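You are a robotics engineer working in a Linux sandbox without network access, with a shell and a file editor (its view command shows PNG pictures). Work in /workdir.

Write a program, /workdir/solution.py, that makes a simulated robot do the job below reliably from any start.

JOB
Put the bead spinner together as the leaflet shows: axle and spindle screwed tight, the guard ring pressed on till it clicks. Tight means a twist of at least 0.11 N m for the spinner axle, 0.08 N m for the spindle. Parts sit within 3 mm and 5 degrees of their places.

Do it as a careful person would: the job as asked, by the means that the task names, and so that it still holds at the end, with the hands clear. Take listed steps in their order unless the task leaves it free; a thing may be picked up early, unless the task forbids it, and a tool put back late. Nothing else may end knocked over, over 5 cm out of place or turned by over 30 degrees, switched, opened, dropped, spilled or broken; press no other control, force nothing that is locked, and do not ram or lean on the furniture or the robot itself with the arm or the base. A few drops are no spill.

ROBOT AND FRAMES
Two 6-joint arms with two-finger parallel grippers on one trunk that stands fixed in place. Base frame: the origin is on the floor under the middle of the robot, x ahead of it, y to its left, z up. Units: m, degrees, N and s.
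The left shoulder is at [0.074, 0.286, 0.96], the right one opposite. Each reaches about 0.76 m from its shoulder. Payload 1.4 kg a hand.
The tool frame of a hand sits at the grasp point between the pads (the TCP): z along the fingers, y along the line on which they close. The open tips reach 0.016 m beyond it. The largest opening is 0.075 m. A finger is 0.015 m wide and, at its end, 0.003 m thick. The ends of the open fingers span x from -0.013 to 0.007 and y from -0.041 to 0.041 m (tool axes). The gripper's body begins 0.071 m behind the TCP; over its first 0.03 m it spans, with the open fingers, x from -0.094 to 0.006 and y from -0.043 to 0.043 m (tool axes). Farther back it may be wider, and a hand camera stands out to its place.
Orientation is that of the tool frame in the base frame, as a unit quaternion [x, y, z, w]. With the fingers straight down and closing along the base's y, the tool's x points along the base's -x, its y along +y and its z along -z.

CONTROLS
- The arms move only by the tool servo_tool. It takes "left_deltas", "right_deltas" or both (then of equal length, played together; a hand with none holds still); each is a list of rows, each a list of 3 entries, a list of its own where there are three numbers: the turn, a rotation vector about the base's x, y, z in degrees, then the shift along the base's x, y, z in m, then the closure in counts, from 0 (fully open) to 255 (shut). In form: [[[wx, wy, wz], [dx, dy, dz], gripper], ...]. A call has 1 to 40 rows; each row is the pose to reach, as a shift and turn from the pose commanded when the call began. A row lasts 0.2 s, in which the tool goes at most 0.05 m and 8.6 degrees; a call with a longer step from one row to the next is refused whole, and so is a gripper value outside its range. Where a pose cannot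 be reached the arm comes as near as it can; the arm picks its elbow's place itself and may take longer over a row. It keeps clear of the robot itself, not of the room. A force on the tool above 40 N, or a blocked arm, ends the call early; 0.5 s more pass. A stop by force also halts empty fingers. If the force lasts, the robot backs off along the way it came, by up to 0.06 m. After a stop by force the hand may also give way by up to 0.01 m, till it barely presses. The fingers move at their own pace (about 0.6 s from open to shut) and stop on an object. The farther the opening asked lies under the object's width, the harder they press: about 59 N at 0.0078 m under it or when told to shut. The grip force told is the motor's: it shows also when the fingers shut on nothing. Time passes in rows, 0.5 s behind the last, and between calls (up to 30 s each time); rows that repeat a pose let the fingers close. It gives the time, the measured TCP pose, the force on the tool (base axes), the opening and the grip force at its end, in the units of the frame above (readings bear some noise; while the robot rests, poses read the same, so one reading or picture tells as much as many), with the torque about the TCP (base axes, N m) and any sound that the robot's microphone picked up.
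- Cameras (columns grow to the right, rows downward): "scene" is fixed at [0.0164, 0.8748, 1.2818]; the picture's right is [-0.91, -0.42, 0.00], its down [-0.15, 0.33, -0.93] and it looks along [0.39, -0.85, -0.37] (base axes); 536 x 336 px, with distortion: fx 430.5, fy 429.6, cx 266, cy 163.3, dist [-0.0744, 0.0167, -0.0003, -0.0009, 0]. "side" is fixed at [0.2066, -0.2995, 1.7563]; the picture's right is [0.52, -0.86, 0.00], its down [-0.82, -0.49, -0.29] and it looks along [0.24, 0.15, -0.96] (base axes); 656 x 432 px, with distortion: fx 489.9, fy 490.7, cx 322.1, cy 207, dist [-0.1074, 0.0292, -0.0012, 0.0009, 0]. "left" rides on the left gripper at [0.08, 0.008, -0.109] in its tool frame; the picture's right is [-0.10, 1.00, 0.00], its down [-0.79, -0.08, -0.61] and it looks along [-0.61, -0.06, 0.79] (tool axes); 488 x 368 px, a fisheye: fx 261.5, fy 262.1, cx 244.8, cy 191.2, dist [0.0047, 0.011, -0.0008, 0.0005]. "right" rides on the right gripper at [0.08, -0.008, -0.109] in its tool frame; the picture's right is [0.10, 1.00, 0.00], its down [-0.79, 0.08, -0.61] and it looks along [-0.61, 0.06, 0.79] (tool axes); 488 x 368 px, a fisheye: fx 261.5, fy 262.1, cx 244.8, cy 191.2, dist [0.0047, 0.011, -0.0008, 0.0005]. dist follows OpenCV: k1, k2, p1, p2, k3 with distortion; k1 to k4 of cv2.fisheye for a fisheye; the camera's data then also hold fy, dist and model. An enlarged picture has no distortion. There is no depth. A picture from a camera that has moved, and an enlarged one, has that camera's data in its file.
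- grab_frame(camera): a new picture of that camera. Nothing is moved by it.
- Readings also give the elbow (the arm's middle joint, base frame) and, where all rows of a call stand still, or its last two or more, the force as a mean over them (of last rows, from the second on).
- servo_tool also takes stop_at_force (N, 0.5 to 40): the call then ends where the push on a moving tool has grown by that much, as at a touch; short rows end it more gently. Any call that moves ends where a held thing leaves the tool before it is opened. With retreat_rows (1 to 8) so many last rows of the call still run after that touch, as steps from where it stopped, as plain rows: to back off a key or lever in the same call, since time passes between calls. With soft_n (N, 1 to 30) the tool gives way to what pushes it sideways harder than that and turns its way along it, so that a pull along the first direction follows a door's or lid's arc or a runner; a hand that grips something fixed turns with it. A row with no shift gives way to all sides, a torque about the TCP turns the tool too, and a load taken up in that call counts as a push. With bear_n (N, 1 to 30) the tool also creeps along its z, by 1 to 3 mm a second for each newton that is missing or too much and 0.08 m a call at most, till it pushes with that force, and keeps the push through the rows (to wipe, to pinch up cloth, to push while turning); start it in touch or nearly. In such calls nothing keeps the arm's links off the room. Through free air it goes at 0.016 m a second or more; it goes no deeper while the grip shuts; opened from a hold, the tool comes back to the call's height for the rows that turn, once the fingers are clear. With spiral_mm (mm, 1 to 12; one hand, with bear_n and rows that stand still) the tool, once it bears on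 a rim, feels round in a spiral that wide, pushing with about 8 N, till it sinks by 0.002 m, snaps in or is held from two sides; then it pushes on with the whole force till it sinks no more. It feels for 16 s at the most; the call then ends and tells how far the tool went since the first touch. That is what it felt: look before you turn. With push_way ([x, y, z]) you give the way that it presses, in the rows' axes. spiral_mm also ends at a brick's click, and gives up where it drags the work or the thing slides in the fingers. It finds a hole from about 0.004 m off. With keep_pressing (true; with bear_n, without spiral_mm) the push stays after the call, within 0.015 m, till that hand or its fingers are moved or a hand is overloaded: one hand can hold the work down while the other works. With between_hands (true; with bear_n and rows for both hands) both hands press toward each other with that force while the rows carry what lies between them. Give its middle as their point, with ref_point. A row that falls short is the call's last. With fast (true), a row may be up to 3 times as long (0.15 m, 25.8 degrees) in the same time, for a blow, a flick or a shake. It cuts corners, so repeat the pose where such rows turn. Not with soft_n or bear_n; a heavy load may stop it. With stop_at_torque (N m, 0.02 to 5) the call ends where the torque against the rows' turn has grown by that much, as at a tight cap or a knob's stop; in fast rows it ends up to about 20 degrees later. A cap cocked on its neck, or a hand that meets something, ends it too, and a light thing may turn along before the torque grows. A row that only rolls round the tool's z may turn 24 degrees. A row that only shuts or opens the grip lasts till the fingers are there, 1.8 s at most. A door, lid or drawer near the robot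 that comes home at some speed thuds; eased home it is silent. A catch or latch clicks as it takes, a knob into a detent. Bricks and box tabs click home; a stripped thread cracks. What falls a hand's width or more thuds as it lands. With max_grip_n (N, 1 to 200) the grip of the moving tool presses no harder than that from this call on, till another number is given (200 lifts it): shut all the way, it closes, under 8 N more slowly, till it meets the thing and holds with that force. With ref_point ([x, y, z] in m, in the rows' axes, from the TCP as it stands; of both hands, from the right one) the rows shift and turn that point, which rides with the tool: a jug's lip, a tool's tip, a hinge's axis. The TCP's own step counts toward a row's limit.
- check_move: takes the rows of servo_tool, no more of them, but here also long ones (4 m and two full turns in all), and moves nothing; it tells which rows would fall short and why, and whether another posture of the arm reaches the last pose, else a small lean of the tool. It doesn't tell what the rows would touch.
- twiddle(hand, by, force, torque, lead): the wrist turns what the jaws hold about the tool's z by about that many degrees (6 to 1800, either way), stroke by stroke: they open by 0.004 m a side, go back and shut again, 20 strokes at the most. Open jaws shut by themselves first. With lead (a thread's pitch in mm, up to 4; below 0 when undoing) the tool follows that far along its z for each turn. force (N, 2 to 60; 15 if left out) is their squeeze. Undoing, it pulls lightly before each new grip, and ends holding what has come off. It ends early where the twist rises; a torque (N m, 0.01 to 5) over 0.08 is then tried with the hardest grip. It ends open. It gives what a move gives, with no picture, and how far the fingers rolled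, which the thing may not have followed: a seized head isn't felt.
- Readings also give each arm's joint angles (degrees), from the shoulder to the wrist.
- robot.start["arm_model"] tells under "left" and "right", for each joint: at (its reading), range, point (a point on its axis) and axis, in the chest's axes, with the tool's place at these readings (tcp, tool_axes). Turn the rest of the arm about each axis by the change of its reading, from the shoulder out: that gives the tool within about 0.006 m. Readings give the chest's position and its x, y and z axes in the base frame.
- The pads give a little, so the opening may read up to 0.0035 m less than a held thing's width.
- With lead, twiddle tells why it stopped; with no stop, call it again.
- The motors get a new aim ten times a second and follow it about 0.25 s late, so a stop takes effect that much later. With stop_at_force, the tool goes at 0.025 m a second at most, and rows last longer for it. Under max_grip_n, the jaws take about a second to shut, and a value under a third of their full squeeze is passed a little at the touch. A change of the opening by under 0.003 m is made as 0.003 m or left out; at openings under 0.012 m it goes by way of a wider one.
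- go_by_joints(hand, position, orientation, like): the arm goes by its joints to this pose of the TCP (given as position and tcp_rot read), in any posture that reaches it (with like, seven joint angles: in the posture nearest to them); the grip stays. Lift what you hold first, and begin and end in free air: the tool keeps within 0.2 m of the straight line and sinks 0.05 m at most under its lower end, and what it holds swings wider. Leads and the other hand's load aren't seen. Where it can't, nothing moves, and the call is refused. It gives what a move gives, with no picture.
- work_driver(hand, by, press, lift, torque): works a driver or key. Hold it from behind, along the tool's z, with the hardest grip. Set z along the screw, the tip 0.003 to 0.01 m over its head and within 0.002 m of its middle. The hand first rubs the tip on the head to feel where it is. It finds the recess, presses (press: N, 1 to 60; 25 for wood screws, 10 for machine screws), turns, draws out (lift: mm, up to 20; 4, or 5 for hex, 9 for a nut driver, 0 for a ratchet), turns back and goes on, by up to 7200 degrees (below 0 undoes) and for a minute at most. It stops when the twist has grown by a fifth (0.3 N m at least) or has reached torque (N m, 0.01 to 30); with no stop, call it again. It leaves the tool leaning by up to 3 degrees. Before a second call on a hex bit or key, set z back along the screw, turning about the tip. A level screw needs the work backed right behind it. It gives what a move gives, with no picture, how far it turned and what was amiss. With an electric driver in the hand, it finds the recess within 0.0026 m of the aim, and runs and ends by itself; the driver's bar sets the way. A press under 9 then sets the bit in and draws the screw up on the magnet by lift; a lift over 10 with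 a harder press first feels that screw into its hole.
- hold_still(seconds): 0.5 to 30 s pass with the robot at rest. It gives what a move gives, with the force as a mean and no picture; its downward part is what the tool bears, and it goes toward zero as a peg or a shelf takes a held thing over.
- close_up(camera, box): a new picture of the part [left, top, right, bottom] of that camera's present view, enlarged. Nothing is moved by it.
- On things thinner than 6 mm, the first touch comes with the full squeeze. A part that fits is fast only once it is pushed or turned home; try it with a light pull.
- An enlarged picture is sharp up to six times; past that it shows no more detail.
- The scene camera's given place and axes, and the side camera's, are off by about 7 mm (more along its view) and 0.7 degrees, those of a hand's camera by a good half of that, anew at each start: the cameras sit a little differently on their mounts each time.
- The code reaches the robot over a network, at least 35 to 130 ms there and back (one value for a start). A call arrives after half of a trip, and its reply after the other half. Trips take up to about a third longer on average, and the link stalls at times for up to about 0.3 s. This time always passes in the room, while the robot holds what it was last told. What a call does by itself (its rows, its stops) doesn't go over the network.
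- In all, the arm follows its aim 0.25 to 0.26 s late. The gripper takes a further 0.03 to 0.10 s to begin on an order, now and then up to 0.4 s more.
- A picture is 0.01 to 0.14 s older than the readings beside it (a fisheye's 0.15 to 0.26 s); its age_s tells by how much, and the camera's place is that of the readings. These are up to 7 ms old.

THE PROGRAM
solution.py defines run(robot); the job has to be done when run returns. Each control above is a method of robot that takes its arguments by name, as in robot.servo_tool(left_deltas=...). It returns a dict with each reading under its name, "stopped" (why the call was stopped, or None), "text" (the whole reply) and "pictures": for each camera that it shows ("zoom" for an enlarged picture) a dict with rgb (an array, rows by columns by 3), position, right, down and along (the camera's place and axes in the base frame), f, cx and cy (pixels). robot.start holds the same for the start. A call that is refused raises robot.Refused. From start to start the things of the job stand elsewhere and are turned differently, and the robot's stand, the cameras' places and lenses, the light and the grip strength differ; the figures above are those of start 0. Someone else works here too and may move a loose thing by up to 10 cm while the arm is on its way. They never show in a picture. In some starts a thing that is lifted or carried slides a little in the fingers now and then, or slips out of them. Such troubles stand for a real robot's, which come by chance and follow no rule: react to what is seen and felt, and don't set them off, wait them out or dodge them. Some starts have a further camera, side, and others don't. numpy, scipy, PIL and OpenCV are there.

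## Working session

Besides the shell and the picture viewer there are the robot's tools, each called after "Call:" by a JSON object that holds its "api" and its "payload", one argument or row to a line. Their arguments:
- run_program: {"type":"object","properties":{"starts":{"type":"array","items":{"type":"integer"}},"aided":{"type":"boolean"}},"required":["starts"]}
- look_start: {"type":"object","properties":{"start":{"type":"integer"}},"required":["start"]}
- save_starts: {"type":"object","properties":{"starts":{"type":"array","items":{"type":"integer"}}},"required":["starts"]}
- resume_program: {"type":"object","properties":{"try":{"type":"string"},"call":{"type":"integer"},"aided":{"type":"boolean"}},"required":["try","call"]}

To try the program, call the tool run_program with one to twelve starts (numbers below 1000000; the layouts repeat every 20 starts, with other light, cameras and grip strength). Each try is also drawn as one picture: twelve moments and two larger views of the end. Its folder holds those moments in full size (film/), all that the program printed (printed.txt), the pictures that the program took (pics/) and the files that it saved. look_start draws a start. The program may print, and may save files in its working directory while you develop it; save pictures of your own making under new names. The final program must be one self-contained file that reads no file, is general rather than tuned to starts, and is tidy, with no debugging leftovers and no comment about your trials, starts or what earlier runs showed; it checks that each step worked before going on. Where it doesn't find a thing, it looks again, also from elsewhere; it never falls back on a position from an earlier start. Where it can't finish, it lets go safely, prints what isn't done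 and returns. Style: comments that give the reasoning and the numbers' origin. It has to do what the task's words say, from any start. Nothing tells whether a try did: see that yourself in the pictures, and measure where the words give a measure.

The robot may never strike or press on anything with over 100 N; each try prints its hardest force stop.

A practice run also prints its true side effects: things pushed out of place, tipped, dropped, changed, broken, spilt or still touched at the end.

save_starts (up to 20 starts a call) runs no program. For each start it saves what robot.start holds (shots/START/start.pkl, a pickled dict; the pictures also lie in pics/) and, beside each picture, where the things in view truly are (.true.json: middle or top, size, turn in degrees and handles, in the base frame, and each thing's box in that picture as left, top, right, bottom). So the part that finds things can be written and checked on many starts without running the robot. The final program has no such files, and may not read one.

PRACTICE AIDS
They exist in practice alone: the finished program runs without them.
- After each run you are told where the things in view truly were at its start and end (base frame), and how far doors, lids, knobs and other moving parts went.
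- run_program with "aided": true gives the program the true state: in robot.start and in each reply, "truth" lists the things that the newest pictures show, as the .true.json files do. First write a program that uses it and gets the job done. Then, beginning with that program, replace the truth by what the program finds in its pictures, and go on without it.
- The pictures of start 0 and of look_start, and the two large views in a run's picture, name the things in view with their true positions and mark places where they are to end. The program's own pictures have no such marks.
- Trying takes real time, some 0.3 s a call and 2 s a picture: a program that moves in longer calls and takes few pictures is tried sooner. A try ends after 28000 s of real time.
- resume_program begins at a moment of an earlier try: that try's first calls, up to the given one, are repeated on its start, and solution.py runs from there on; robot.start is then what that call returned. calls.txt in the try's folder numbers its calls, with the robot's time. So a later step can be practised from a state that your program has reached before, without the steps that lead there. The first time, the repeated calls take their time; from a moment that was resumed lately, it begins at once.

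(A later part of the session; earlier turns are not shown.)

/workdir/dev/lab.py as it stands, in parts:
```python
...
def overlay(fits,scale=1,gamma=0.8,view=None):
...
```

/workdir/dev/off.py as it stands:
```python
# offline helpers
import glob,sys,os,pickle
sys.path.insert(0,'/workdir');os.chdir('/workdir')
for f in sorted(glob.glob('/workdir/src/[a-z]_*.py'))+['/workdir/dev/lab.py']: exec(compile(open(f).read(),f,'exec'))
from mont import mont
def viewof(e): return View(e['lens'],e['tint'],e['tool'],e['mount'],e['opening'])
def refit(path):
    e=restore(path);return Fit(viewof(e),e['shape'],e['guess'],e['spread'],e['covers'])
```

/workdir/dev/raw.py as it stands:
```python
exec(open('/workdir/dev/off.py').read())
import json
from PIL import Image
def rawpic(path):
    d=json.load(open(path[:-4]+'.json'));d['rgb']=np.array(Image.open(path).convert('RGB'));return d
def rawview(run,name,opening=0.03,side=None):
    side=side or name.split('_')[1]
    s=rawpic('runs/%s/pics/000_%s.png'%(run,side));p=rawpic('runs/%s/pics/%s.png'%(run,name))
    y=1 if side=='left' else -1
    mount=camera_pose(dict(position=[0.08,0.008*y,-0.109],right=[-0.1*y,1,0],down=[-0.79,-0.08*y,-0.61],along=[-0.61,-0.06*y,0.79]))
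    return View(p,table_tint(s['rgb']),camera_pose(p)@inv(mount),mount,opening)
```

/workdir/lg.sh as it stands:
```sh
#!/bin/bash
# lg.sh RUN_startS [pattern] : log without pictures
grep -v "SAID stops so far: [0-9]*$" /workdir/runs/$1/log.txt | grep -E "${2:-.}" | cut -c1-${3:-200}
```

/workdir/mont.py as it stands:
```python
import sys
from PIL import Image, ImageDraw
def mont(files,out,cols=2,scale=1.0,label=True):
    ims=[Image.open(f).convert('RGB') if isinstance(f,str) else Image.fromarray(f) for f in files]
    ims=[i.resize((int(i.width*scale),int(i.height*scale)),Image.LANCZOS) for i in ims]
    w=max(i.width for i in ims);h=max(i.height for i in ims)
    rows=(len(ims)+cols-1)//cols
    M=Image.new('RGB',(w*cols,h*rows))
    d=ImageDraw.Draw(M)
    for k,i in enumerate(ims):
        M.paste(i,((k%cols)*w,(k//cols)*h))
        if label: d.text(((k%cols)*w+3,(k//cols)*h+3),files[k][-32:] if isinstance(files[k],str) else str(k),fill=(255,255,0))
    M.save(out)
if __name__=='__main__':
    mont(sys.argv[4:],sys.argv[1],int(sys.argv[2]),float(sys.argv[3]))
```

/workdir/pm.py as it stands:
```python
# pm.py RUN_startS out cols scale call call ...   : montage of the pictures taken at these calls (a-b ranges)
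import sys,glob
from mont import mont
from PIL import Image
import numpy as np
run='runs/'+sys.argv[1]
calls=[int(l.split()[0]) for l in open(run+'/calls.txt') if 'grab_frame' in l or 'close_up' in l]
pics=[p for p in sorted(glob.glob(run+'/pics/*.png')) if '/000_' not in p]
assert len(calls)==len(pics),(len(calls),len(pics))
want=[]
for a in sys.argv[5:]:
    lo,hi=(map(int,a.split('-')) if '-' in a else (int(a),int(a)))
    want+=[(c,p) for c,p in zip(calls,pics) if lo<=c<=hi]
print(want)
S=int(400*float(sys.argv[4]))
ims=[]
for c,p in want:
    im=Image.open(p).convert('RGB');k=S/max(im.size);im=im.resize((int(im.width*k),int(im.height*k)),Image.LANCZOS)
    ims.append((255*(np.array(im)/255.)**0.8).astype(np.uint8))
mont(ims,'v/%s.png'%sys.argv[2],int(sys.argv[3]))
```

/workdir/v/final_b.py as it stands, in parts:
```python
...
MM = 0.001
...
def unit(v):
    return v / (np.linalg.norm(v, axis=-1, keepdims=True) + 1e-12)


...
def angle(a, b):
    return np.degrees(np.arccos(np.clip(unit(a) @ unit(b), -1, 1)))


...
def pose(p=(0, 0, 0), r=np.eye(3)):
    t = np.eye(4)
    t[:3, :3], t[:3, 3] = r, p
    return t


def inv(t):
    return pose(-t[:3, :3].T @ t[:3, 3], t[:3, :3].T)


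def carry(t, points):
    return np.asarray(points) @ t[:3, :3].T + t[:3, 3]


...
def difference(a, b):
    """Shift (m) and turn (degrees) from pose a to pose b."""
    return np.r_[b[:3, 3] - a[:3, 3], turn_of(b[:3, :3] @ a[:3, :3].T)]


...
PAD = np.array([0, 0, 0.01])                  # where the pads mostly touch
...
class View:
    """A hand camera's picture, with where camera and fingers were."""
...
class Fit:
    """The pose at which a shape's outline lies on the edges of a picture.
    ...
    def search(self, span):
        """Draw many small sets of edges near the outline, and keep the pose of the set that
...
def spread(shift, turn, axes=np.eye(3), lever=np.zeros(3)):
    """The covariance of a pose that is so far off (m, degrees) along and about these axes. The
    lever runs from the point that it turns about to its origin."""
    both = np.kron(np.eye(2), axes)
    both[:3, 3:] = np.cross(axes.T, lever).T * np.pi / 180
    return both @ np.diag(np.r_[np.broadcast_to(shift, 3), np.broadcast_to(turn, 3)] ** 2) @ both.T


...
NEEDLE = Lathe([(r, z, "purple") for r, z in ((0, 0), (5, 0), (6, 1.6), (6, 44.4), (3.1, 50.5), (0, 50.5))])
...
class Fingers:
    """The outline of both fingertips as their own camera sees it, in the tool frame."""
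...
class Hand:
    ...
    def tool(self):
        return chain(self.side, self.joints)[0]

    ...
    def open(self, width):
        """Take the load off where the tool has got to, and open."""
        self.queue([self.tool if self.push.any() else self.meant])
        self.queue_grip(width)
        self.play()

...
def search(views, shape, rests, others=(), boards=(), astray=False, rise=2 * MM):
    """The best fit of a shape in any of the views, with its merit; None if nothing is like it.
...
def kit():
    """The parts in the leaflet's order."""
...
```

View /workdir/v/a.png

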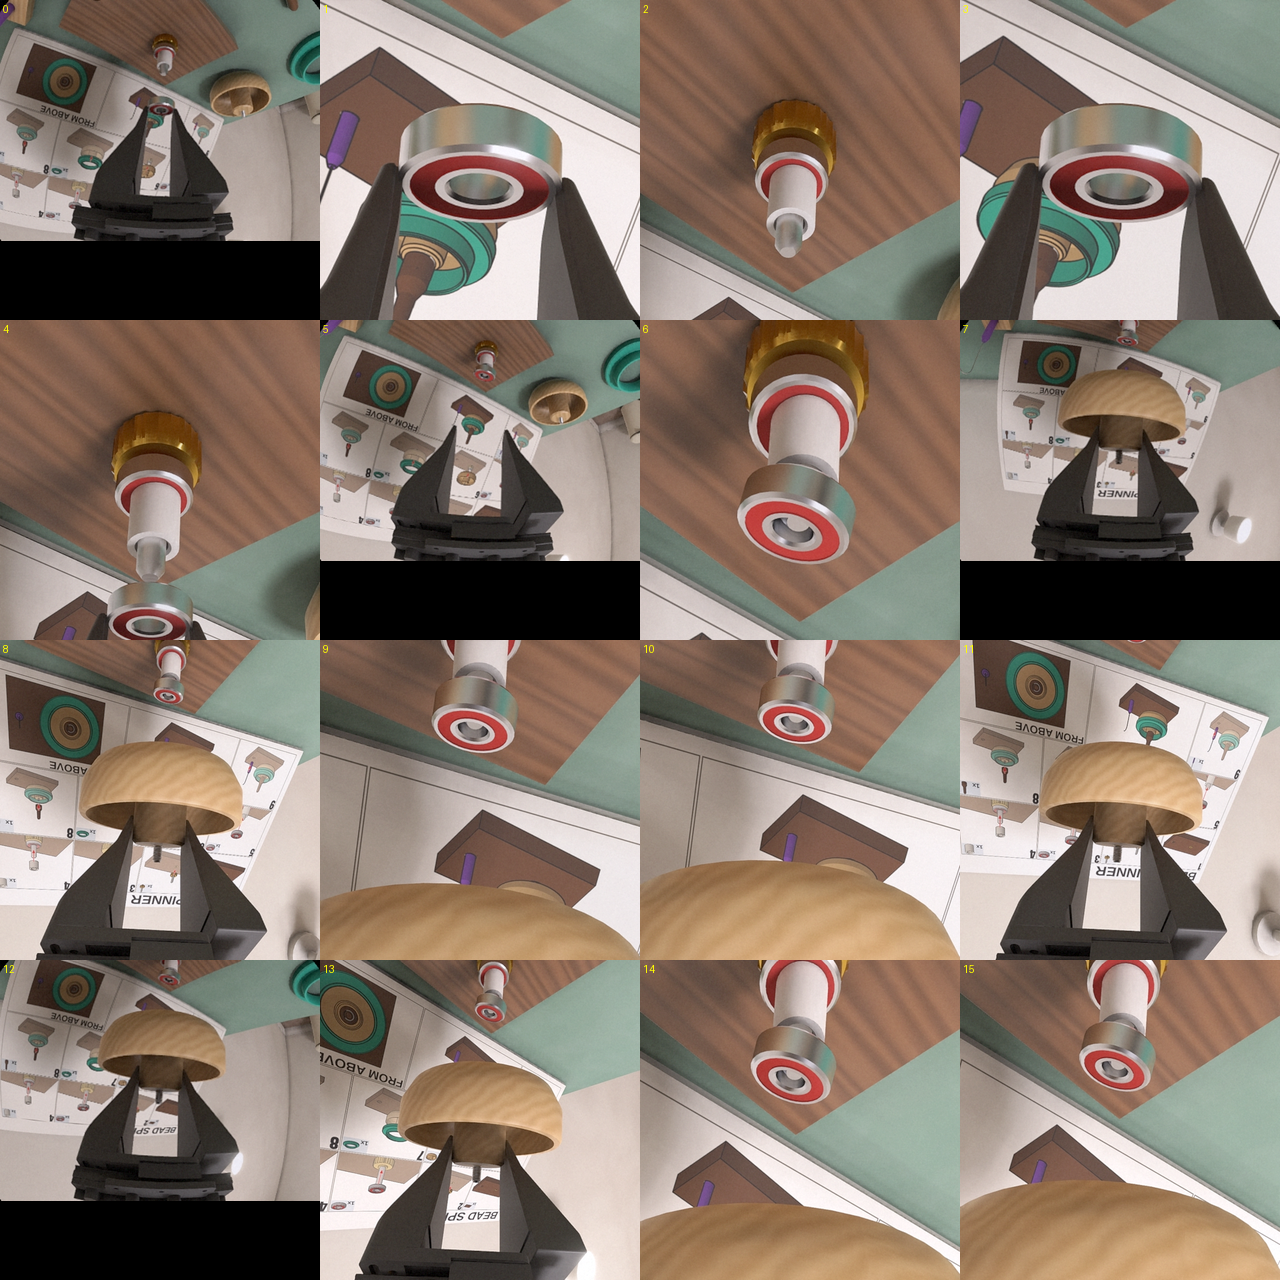

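View /workdir/v/b.png

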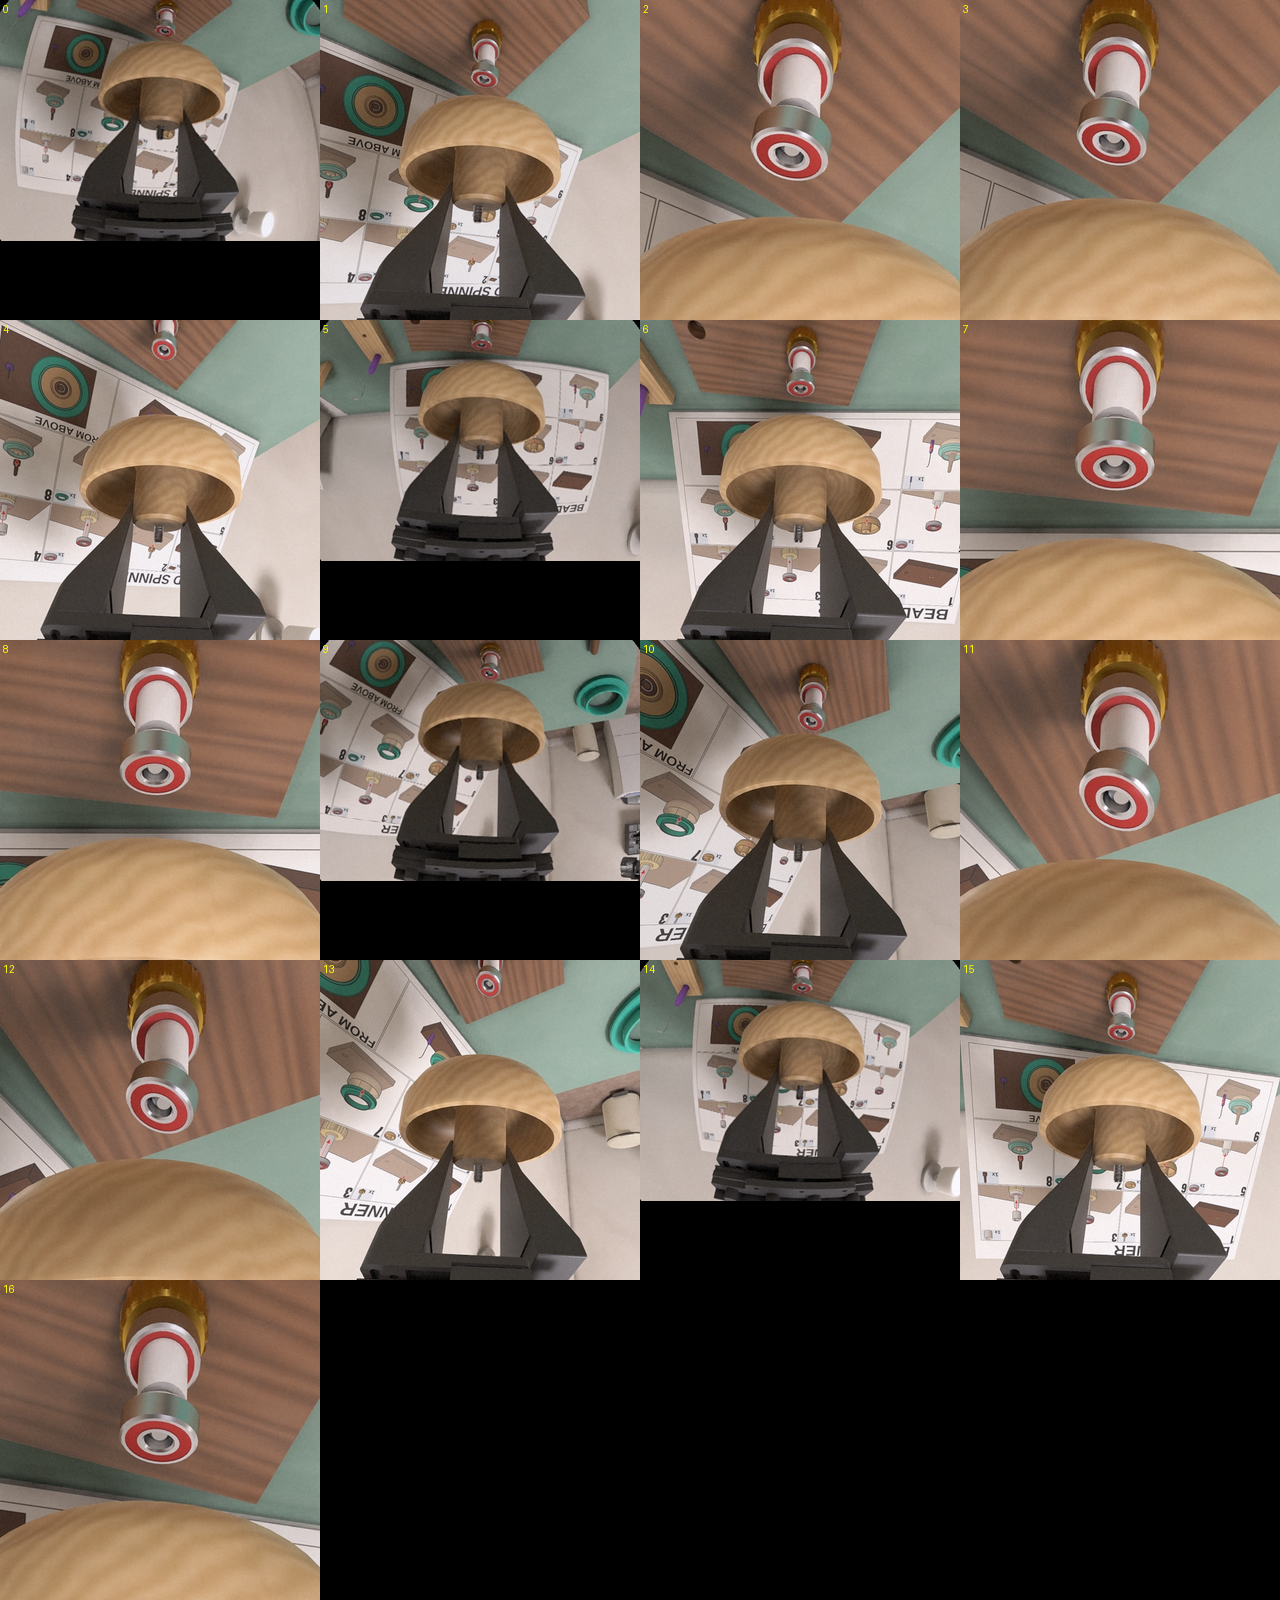

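```bash
cd /workdir && awk '$2>=255 && $2<=412 && $4!="servo_tool"{printf "%s:%s:%s ",$1,$2,substr($4,1,1)}' runs/066_start319/calls.txt; echo; python pm.py 066_start319 a 5 0.64 195-206 > /dev/null; ls runs/066_start319; awk '$2>=700 && $4!="servo_tool"{printf "%s:%d:%s ",$1,$2,substr($4,1,1)}' runs/066_start322/calls.txt
```

```text
101:282.9:g 102:283.1:c 105:287.1:g 107:288.4:c 111:292.2:c 115:297.6:h 116:298.7:h 117:299.8:h 122:306.1:h 123:307.2:h 124:308.4:h 128:314.0:g 129:314.2:c 133:321.1:c 135:322.9:c 139:329.7:c 141:333.4:g 142:333.6:c 145:335.9:c 146:336.2:c 149:338.7:c 158:352.3:g 159:352.5:c 163:360.0:c 165:361.8:c 169:368.4:c 171:371.9:g 172:372.0:c 174:373.2:c 175:373.4:c 180:377.9:c 190:391.6:g 191:391.9:c 195:398.1:c 197:400.0:c 203:408.9:c 
calls.txt
film
film.png
pics
printed.txt
solution.py
419:704:g 420:705:c 421:705:c 422:706:c 423:706:c 424:706:c 425:706:c 444:729:c 447:740:g 449:745:g 451:747:g 454:755:g 456:758:g 458:762:g 461:775:c 465:785:c 467:786:c 471:794:c 473:801:g 474:801:c 478:804:c 479:805:c 484:809:c 490:816:g 491:816:c 492:817:c 498:829:c 500:831:c 530:1073:g 531:1073:c 532:1073:c 537:1090:c 539:1092:c 545:1104:c 547:1106:c 550:1110:h 551:1111:h 552:1112:h 566:1126:h 567:1127:h 568:1128:h 570:1130:h 571:1132:h 572:1133:h 574:1135:h 575:1136:h 576:1137:h 581:1144:h 582:1145:h 583:1147:h 588:1152:h 589:1153:h 590:1154:h 592:1156:h 593:1157:h 594:1158:h 602:1172:g 603:1172:c 604:1173:c 607:1181:c 609:1188:c 613:1196:c 615:1198:c 622:1217:c 624:1224:c 628:1234:c 630:1236:c 635:1250:g 636:1250:c 638:1251:c 639:1251:c 641:1252:c 648:1261:c 653:1265:c 660:1273:c 664:1276:c 671:1284:c 676:1289:c 683:1297:c 688:1301:c 695:1310:c 700:1314:c 707:1322:c 710:1324:c 717:1333:c 722:1337:c 729:1345:c 734:1349:c 741:1358:c 744:1360:c 746:1362:c 748:1364:g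 749:1364:c 751:1366:c 752:1366:c 754:1367:c 758:1373:c 761:1375:c 768:1383:c 772:1386:c 779:1395:c 783:1398:c 787:1403:c 790:1405:c 794:1410:c 797:1413:c 804:1421:c 809:1425:c 815:1432:c 819:1436:c 826:1444:c 830:1447:c 834:1452:c 837:1454:c 864:1486:c 867:1498:c 870:1510:c 874:1516:c 876:1518:c 905:1554:c 907:1560:c 909:1565:c 913:1572:c 915:1574:c 921:1588:g 922:1588:c 925:1591:c 926:1591:c 931:1595:c 940:1607:g 941:1608:c 943:1613:g 944:1613:c 946:1620:g 947:1620:c 951:1627:c 953:1629:c 960:1647:g 961:1647:c 963:1654:g 964:1654:c 969:1663:c 972:1666:c 979:1684:g 980:1685:c 982:1691:g 983:1691:c 988:1701:c 990:1703:c 997:1720:g 998:1720:c 1000:1727:g 1001:1727:c 1005:1736:c 1007:1738:c 1014:1755:g 1015:1755:c 1017:1761:g 1018:1762:c 
```

View /workdir/v/a.png

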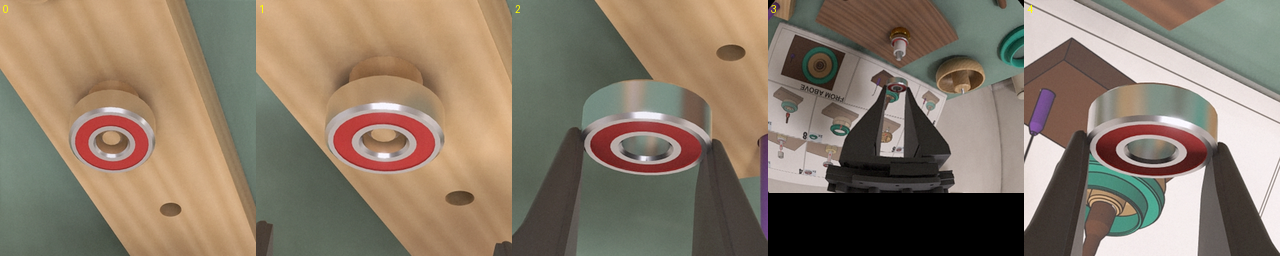

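View /workdir/runs/066_start322/film.png

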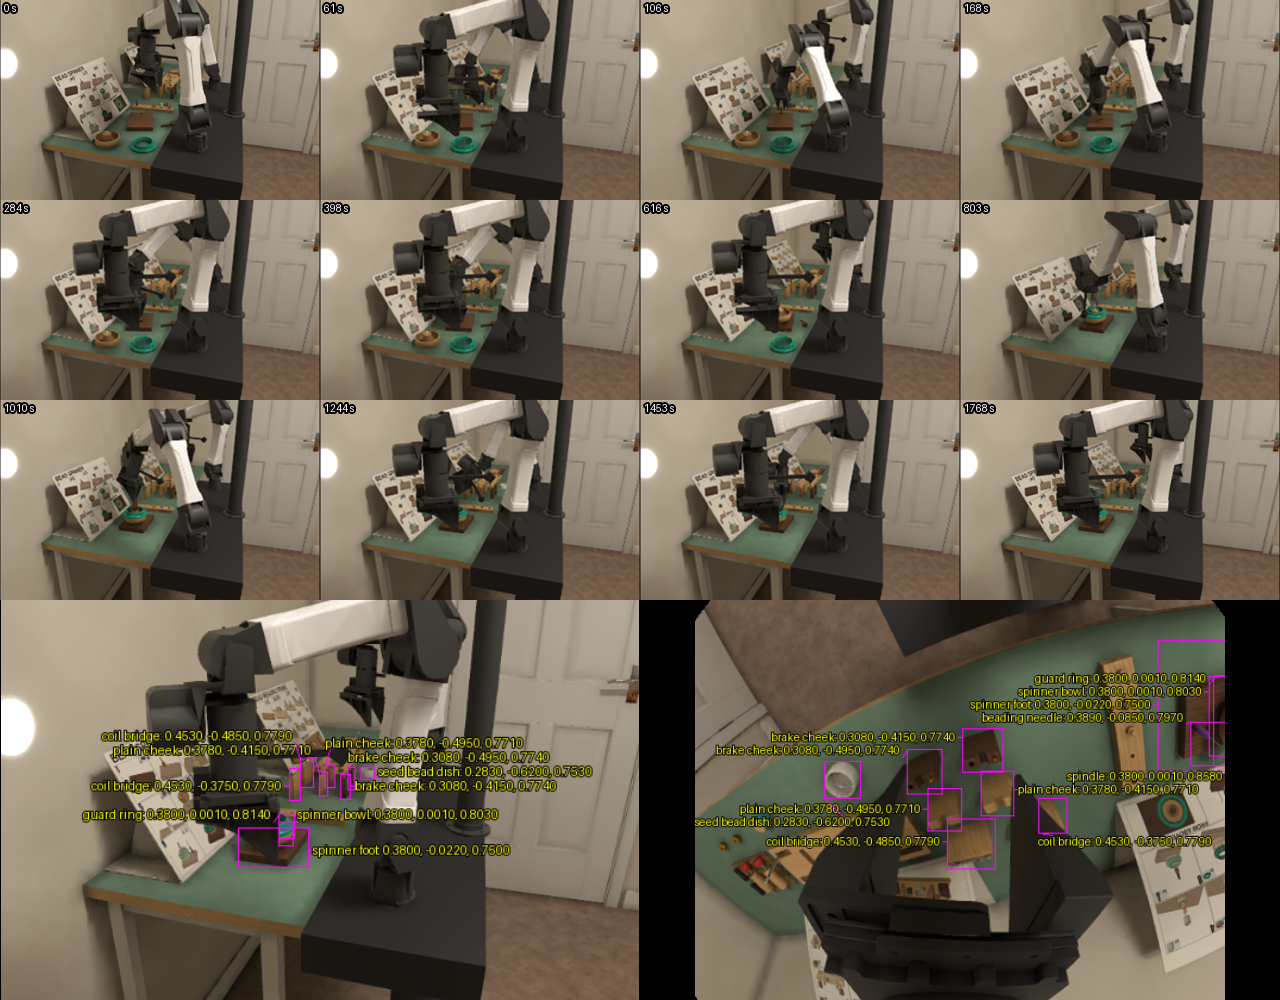

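```bash
cd /workdir && awk '$2>=670 && $2<=708 && $4!="servo_tool"{printf "%s:%d:%s ",$1,$2,substr($4,1,1)}' runs/066_start322/calls.txt; python pm.py 066_start322 a 5 0.64 405-425 622-660 746-761 874-876 921-931 > /dev/null
```

```text
402:678:g 403:678:c 405:682:c 409:689:c 411:691:c 415:698:c 416:698:c 417:698:c 419:704:g 420:705:c 421:705:c 422:706:c 423:706:c 424:706:c 425:706:c 
```

View /workdir/v/a.png

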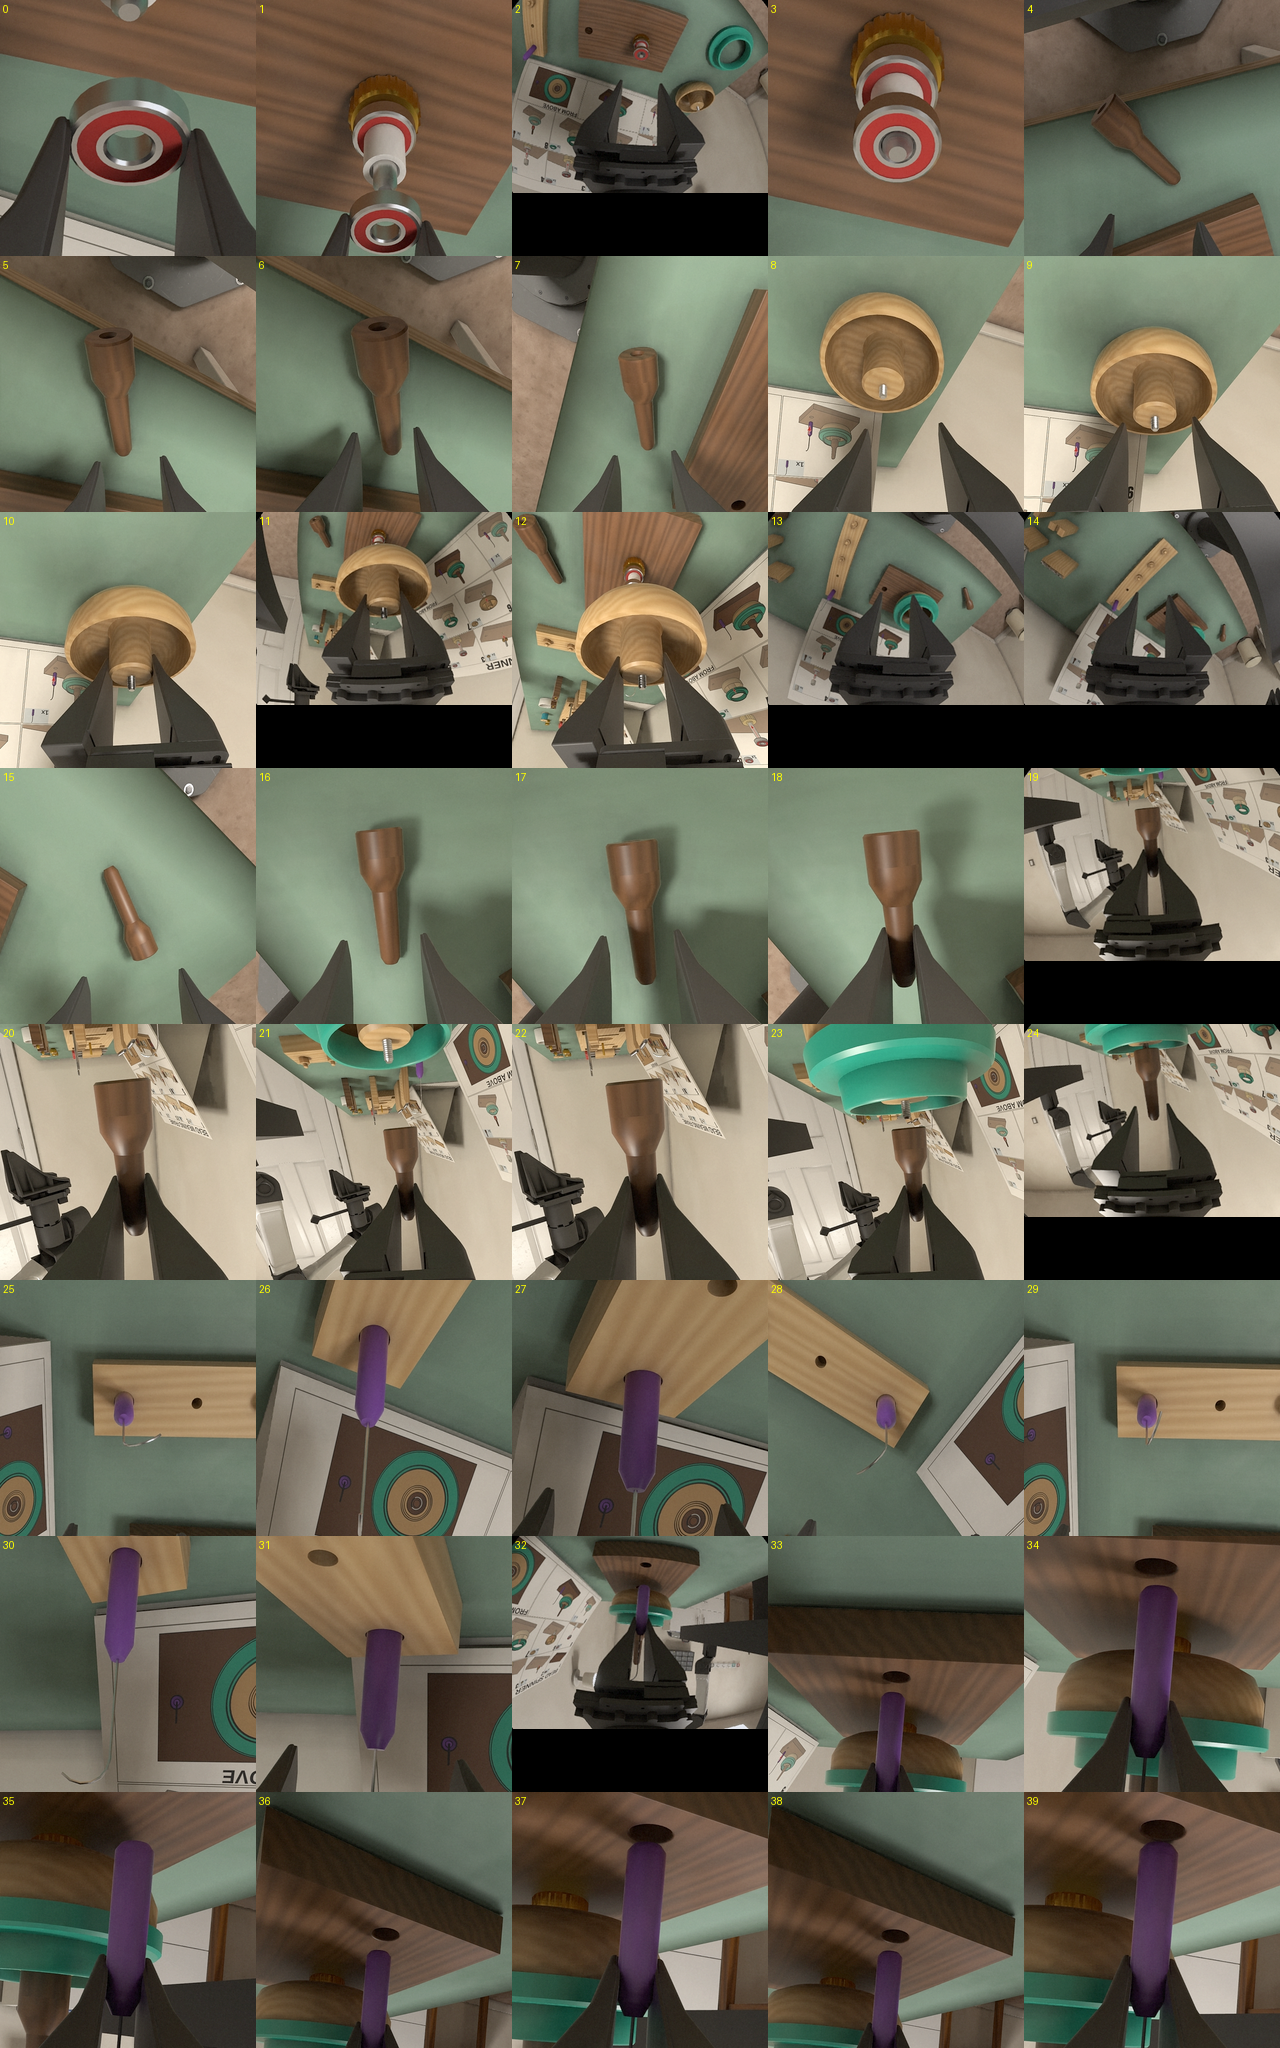

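```bash
cd /workdir && ls runs/066_start322/pics/*.png | tail -3; sed -i "s#sorted(glob.glob(run+'/pics/\*.png'))#sorted(glob.glob(run+'/pics/*.png'),key=lambda p:int(p.split('/')[-1].split('_')[0]))#" pm.py; python pm.py 066_start322 a 5 0.64 409-425 635-660 751-754 921-931 | cut -c1-1500
```

```text
runs/066_start322/pics/986_zoom.png
runs/066_start322/pics/987_zoom.png
runs/066_start322/pics/992_zoom.png
[(409, 'runs/066_start322/pics/455_zoom.png'), (411, 'runs/066_start322/pics/457_zoom.png'), (415, 'runs/066_start322/pics/461_zoom.png'), (416, 'runs/066_start322/pics/462_zoom.png'), (417, 'runs/066_start322/pics/463_zoom.png'), (419, 'runs/066_start322/pics/465_right.png'), (420, 'runs/066_start322/pics/466_zoom.png'), (421, 'runs/066_start322/pics/467_zoom.png'), (422, 'runs/066_start322/pics/468_zoom.png'), (423, 'runs/066_start322/pics/469_zoom.png'), (424, 'runs/066_start322/pics/470_zoom.png'), (425, 'runs/066_start322/pics/471_zoom.png'), (635, 'runs/066_start322/pics/692_right.png'), (636, 'runs/066_start322/pics/693_zoom.png'), (638, 'runs/066_start322/pics/695_zoom.png'), (639, 'runs/066_start322/pics/696_zoom.png'), (641, 'runs/066_start322/pics/698_zoom.png'), (648, 'runs/066_start322/pics/705_zoom.png'), (653, 'runs/066_start322/pics/710_zoom.png'), (660, 'runs/066_start322/pics/717_zoom.png'), (751, 'runs/066_start322/pics/809_zoom.png'), (752, 'runs/066_start322/pics/810_zoom.png'), (754, 'runs/066_start322/pics/812_zoom.png'), (921, 'runs/066_start322/pics/982_right.png'), (922, 'runs/066_start322/pics/983_zoom.png'), (925, 'runs/066_start322/pics/986_zoom.png'), (926, 'runs/066_start322/pics/987_zoom.png'), (931, 'runs/066_start322/pics/992_zoom.png')]
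```

View /workdir/v/a.png

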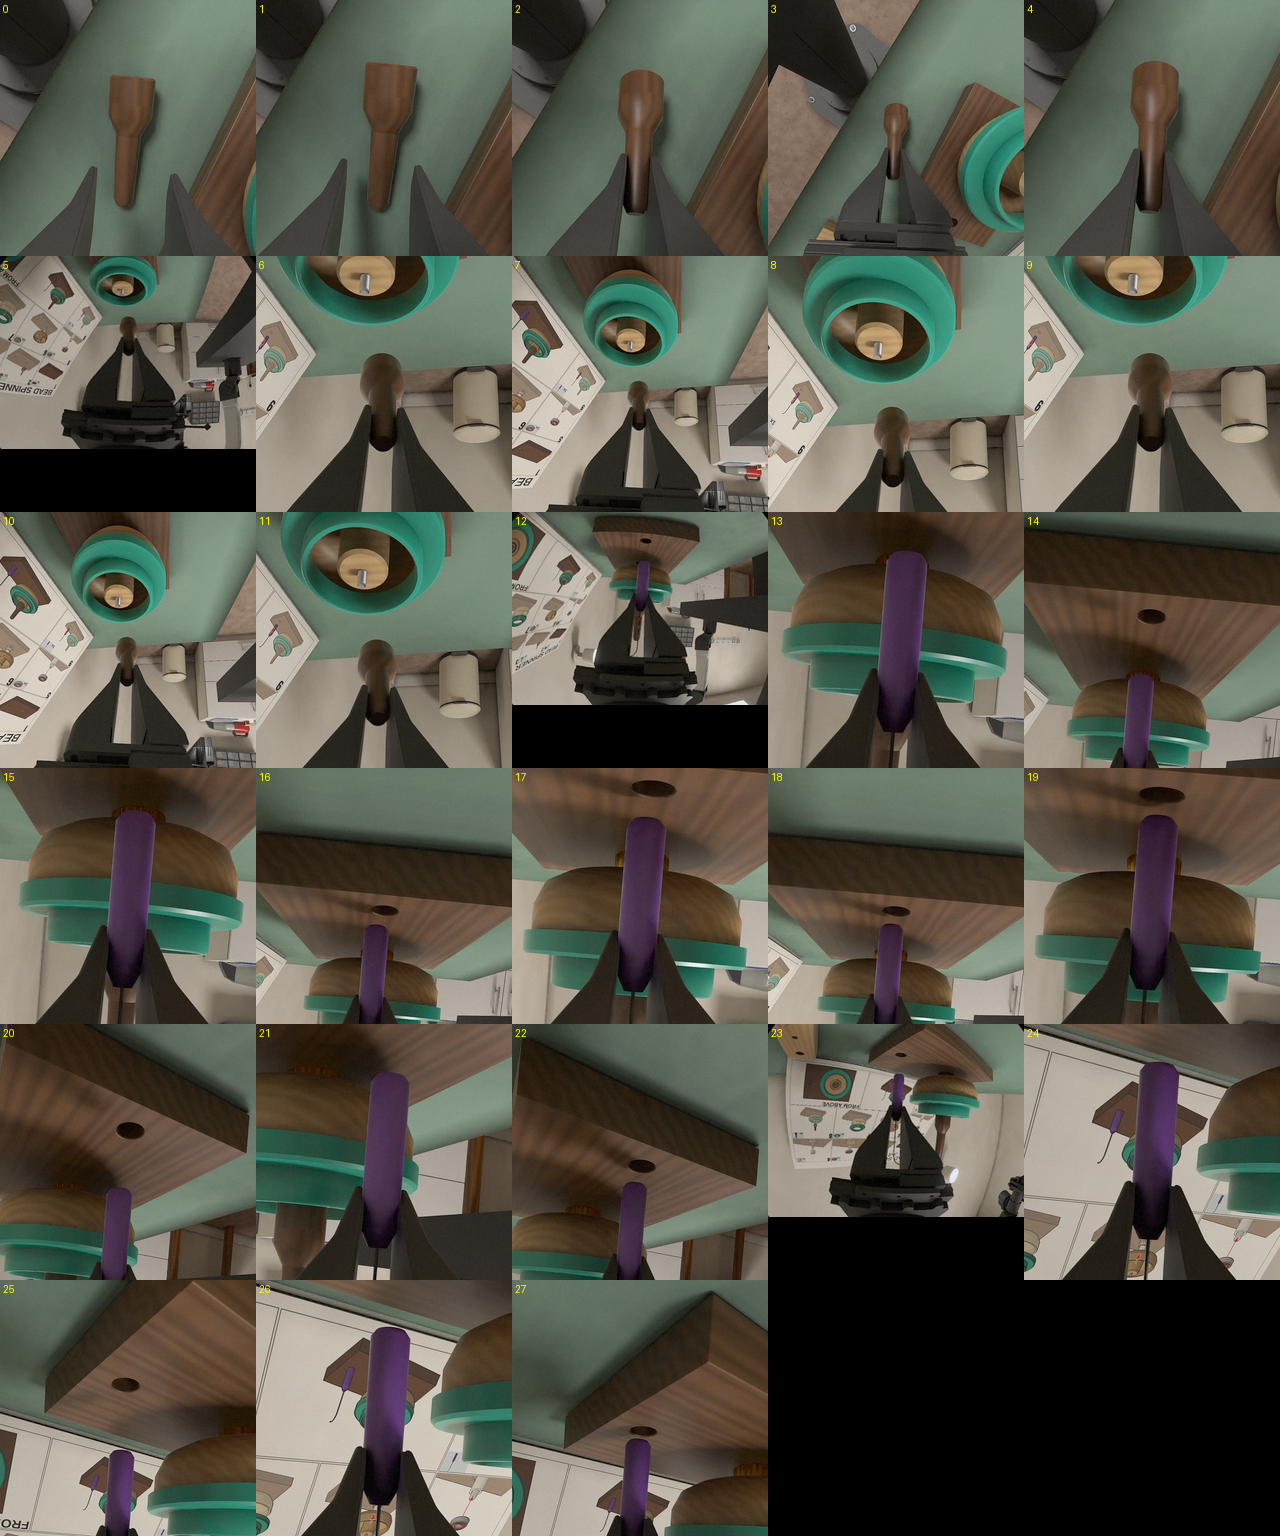

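```bash
cd /workdir && cat > dev/t64.py <<'EOF'
exec(open('/workdir/dev/raw.py').read())
run='066_start322'
needle=kit()[-1];ims=[]
s=rawpic('runs/%s/pics/000_right.png'%run)
def calibrated(name,opening):
    v=rawview(run,name,opening,'right');return v
v0=rawview(run,'000_right',0.0751,'right');given=v0.mount
best=None
for depth in (0,-5*MM,5*MM):
    f=Fit(View(v0.lens,v0.tint,np.eye(4),given,None),Fingers(0.0751),pose(depth*unit(-given[:3,3])),spread(4*MM,0.3))
    if best is None or f.support>best.support: best=f
mount=inv(best.pose)@given;print(best.support,mm(difference(given,mount)))
for name in ('693_zoom','696_zoom','705_zoom','717_zoom','810_zoom','983_zoom','987_zoom'):
    v=rawview(run,name,0.0114,'right');v=View(v.lens,v.tint,v.tool,mount,0.0114)
    held=min(needle.grips,key=lambda h:angle((v.tool@h)[:3,2],Z))
    for slide,sway in ((1*MM,1.2),(3*MM,10)):
        place=v.tool@held
        for _ in range(2):
            f=Fit(v,NEEDLE,place,spread([slide,0.7*MM,slide],[1.5,sway,1.5],v.tool[:3,:3],place[:3,3]-carry(v.tool,PAD)));place=f.pose
        d=difference(v.tool@held,f.pose);ahead=unit((v.tool[:3,2]-v.tool[:3,0])*[1,1,0])
        print(name,round(angle(held[:3,2],-Z)),'%.2f/%d'%(f.support,f.count),'end ahead %.1f across %.1f up %.1f'%(d[:3]@ahead*1e3,d[:3]@np.cross(Z,ahead)*1e3,d[2]*1e3),'turn',np.round(d[3:]@v.tool[:3,:3],1),'tilt',round(angle(f.pose[:3,2],Z),1))
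    ims.append(overlay([f]))
mont([cv2.resize(i,(420,420)) for i in ims],'v/a.png',4)
EOF
python dev/t64.py
```

```text
0.9423076923076923 [-2.4 -0.1 -3.3 -0.1  0.   0. ]
693_zoom 57 0.86/125 end ahead -6.1 across 0.7 up -0.6 turn [-0.3  2.3 -0.2] tilt 4.1
693_zoom 57 0.86/139 end ahead -2.6 across 0.7 up -2.9 turn [-0.4 -6.7  0.3] tilt 6.2
696_zoom 57 0.67/125 end ahead -5.5 across 0.7 up -0.7 turn [-0.3  2.4 -0.4] tilt 3.1
696_zoom 57 0.76/148 end ahead -1.1 across 0.9 up -3.1 turn [ -0.9 -13.1   0.7] tilt 13.9
705_zoom 57 0.87/127 end ahead -7.8 across 0.5 up -0.9 turn [-0.2  2.8 -0.5] tilt 2.9
705_zoom 57 0.89/142 end ahead -7.2 across 0.5 up -1.8 turn [-0.3 -3.6 -0. ] tilt 5.4
717_zoom 57 0.73/131 end ahead -7.1 across 0.5 up -2.4 turn [-0.2  2.9 -0.7] tilt 2.6
717_zoom 57 0.87/143 end ahead -3.3 across 0.7 up -2.5 turn [-0.7 -9.9  0.2] tilt 11.6
810_zoom 55 0.84/130 end ahead -5.1 across 0.5 up -0.1 turn [ 0.1  2.4 -0.4] tilt 5.5
810_zoom 55 0.88/149 end ahead -0.4 across 0.6 up -2.6 turn [ -0.4 -10.8   0.4] tilt 9.0
983_zoom 57 0.79/131 end ahead 4.0 across -0.0 up -4.3 turn [ 0.2 -1.8 -0.6] tilt 3.5
983_zoom 57 0.81/139 end ahead 11.6 across 0.6 up -5.4 turn [ -0.5 -18.3   0.6] tilt 19.5
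987_zoom 57 0.83/134 end ahead 4.9 across 0.3 up -4.6 turn [ 0.1 -2.2 -0.4] tilt 3.2
987_zoom 57 0.88/139 end ahead 10.3 across 0.7 up -5.1 turn [ -0.4 -15.7   0.5] tilt 16.7
```

```bash
cd /workdir && python - <<'EOF'
import glob,re
for f in sorted(glob.glob('runs/05[6-7]_start*/log.txt')+glob.glob('runs/06[0-4]_start*/log.txt')):
    L=open(f).read().split('\n');step=None;seq=[]
    for l in L:
        m=re.search(r'STEP (\d)',l)
        if m: step=int(m.group(1))
        m=re.search(r'press 1.5 short \[\s*(\S+)\s+(\S+)\s+(\S+?)\s*\]',l)
        if m: seq.append(float(m.group(3)))
        if ('CONFIRMED' in l or 'TROUBLE' in l or ' AT ' in l) and seq:
            if step==9: print(f[5:17],seq,'TROUBLE' if 'TROUBLE' in l else '')
            seq=[]
EOF
```

```text
056_start140 [-0.2, -1.2] 
056_start147 [-2.9, -0.2] 
056_start150 [0.1, 1.0] 
056_start161 [-3.4, -0.4] 
056_start162 [0.7, 0.2] 
056_start163 [-4.7, -0.6] 
057_start164 [0.8, 1.2] 
057_start165 [-0.3, 1.3] 
057_start166 [7.8, 7.6, 7.9, 7.7, -3.1, 1.0] 
057_start169 [6.3, 0.6, 1.7] 
057_start171 [0.6, 0.6] 
057_start172 [6.6, 6.3, 5.7, 5.9, -2.6, -0.6] 
057_start173 [-2.4, -0.9] 
057_start175 [1.4, -0.8] 
057_start176 [8.9, 6.4, 1.2, 0.5] 
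057_start178 [6.6, 5.4, 2.5, -1.0] 
057_start179 [5.8, -5.6, -0.9] 
061_start222 [6.0, 5.9, -0.0, 0.2] 
061_start223 [-1.1, -1.1] 
061_start225 [5.0, 6.4, -1.2, 1.1] 
061_start226 [6.3, 6.6, 6.2, 6.5, 6.5, 6.2, 6.5, 5.5, -0.8, 5.0] 
061_start227 [5.8, 5.7, 5.6, 6.4, 5.8, 5.9, 5.9, 5.9, 6.0] TROUBLE
061_start227 [6.4, 6.3, 6.9, 6.2, -0.9, 3.8] TROUBLE
061_start227 [5.3, 5.5, 6.6, 6.3, 6.3, 6.3, 6.9, 6.2, 6.4] TROUBLE
061_start227 [6.7, 5.2, -2.3, 1.4] 
062_start230 [-1.5, 1.2] 
062_start231 [-0.7, 0.7] 
062_start232 [6.7, -8.4, -1.1] 
062_start233 [6.5, 5.7, 6.4, 6.6, -3.5, -0.9] 
062_start234 [-2.2, 1.7] 
062_start235 [-3.8, -1.6] 
062_start236 [-0.3, -0.6] 
062_start237 [-4.5, -0.1] 
062_start238 [6.6, 6.4, -3.5, -0.3] 
062_start239 [-0.2, -1.3] 
062_start240 [6.3, 7.1, -4.6, -0.2] 
062_start241 [2.1, -0.0] 
064_start252 [-2.2, -0.5] 
064_start253 [-0.9, -1.1] 
064_start254 [1.7, 2.4] 
064_start255 [5.9, -1.8, -0.9] 
064_start256 [4.7, 4.8, 1.2, 0.9] 
064_start257 [-3.5, 0.6] 
064_start258 [4.2, -0.2, 0.2] 
064_start259 [-1.6, 1.9] 
064_start260 [-3.4, -0.9] 
064_start261 [6.0, 6.7, 6.5, 6.3, -3.0, -0.3] 
064_start307 [5.8, 6.7, 6.2, 5.8, -2.5, -1.4] 
```

```bash
cd /workdir && python - <<'EOF'
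import glob,re,collections
S=collections.defaultdict(list)
for f in sorted(glob.glob('runs/05[6-9]_start*/log.txt')+glob.glob('runs/06[0-4]_start*/log.txt')):
    L=open(f).read().split('\n');step=None;tries=0;last=None
    for l in L:
        m=re.search(r'STEP (\d)',l)
        if m: step=int(m.group(1))
        if 'press 1.5' in l:
            if last!='press': tries+=1
            last='press'
        elif re.search(r' o\d+ ',l): last='look'
        if ('CONFIRMED' in l or 'TROUBLE' in l or ' AT ' in l or 'INSPECTED' in l) and tries:
            S[step].append(tries if 'does not go in' not in l else 99);tries=0
for k in sorted(S): print(k,sorted(collections.Counter(S[k]).items()))
EOF
./lg.sh 064_start261 . 130 | awk '$1>=561 && $1<=637' | head -50
```

```text
1 [(1, 141), (2, 13), (3, 12), (4, 3), (5, 4), (6, 1), (99, 3)]
2 [(1, 48), (2, 6), (3, 2)]
3 [(1, 43), (2, 5), (3, 6)]
4 [(1, 51), (3, 1)]
6 [(1, 36), (2, 2), (3, 12)]
7 [(1, 48)]
8 [(1, 25), (2, 12), (3, 7), (4, 3)]
9 [(1, 26), (2, 5), (3, 8), (5, 6), (9, 1), (99, 2)]
 561 1141.0   o131 r NEEDLE 0.92/63 s2.2 [-2.2  2.9 -4.   1.2 -0.8 -0. ]
 561 1141.0 hookview 226.5 7.1 0.6 hd 57
 561 1141.0 HOOK 227.1 world -132.9 T:needle [0.546, -0.245] y137 t0 z0.744 T:r foot [0.503, -0.031] y-89 t0 z0.74
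 561 1141.0 MOVE right lean 57 (32, True, np.float64(18.289642615209424))
 565 1150.2   o132 r NEEDLE 0.87/84 s0.9 [-1.5 -5.9  0.2 -0.2 -0.2 -0. ]
 570 1155.6   o133 r NEEDLE 0.97/120 s1.5 [ 3.5 -2.3  0.3 -0.2  0.2 -0. ]
 573 1160.0 AT needle right hd -39 lean 57 room 41 miss [-0.7 -0.2 -0.5]
 574 1163.1 shut right 0.0109
 577 1172.8   o134 r sight 0.99/182 s0.8 [ 0.   0.4 -0.  -0.1 -0.1 -0.2]
 578 1172.8   o135 r NEEDLE 0.87/119 s1.4 [-0.8 -1.1 -0.5 -0.2  0.4  0.2]
 580 1174.3   o136 r FOOT 0.71/207 s2.6 [-1.1  3.   1.2  0.1  0.   0.2]
 581 1174.3   o137 r NEEDLE 0.88/118 s0.4 [ 0.1 -0.2  0.1  0.2 -0.2  0. ]
 584 1177.1   o138 r FOOT 0.73/225 s1.4 [-0.2  1.3  0.3  0.1  0.   0. ]
 589 1183.7 press 1.5 short [1.6 0.5 6. ]
 591 1185.9   o139 r NEEDLE 0.84/118 s1.6 [ 0.9 -0.9  0.9  0.  -0.5 -0.1]
 596 1190.3   o140 r FOOT 0.72/218 s0.5 [ 0.3 -0.3 -0.2 -0.  -0.  -0. ]
 601 1196.9 press 1.5 short [0.9 0.3 6.7]
 603 1199.1   o141 r NEEDLE 0.78/120 s0.9 [ 0.5  0.6  0.5  0.5 -0.1 -0.1]
 605 1200.5   o142 r FOOT 0.72/220 s0.7 [-0.1  0.5  0.5  0.   0.   0. ]
 610 1207.0 press 1.5 short [1.7 1.7 6.5]
 612 1209.2   o143 r NEEDLE 0.79/120 s0.7 [ 0.   0.8  0.3  0.5  0.3 -0. ]
 614 1210.5   o144 r FOOT 0.72/218 s0.3 [-0.2 -0.   0.2  0.  -0.   0. ]
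 618 1215.9 press 1.5 short [0.3 0.5 6.3]
 620 1218.2   o145 r NEEDLE 0.86/120 s1.4 [ 0.7  0.9  0.7  0.5  0.1 -0. ]
 624 1221.6   o146 r FOOT 0.73/216 s1.0 [ 0.6 -0.6 -0.5  0.   0.  -0.1]
 629 1228.1 press 1.5 short [-1.5 -2.7 -3. ]
 630 1229.9 press 1.5 short [-1.2 -2.7 -0.3]
 633 1234.4   o147 r sight 0.97/78 s1.0 [-0.   0.5  0.  -0.2 -0.2 -0. ]
 634 1234.4   o148 r NEEDLE 0.97/100 s1.3 [-0.6 -0.9  2.6  0.3  0.1 -0. ]
 634 1234.4 CONFIRMED needle T:needle [0.511, -0.095] y-91 t0 z0.745 T:r foot [0.503, -0.031] y-89 t0 z0.74
 636 1239.4   o149 r sight 0.87/31 s1.4 [ 0.1  0.3 -0.3  0.1  0.2  0.4]
 637 1239.4   o150 r NEEDLE 1.00/61 s0.9 [-0.1 -0.8  1.1  0.1  1.2  0. ]
 637 1239.4 hookview 87.0 12.8 2.0 hd 24
```

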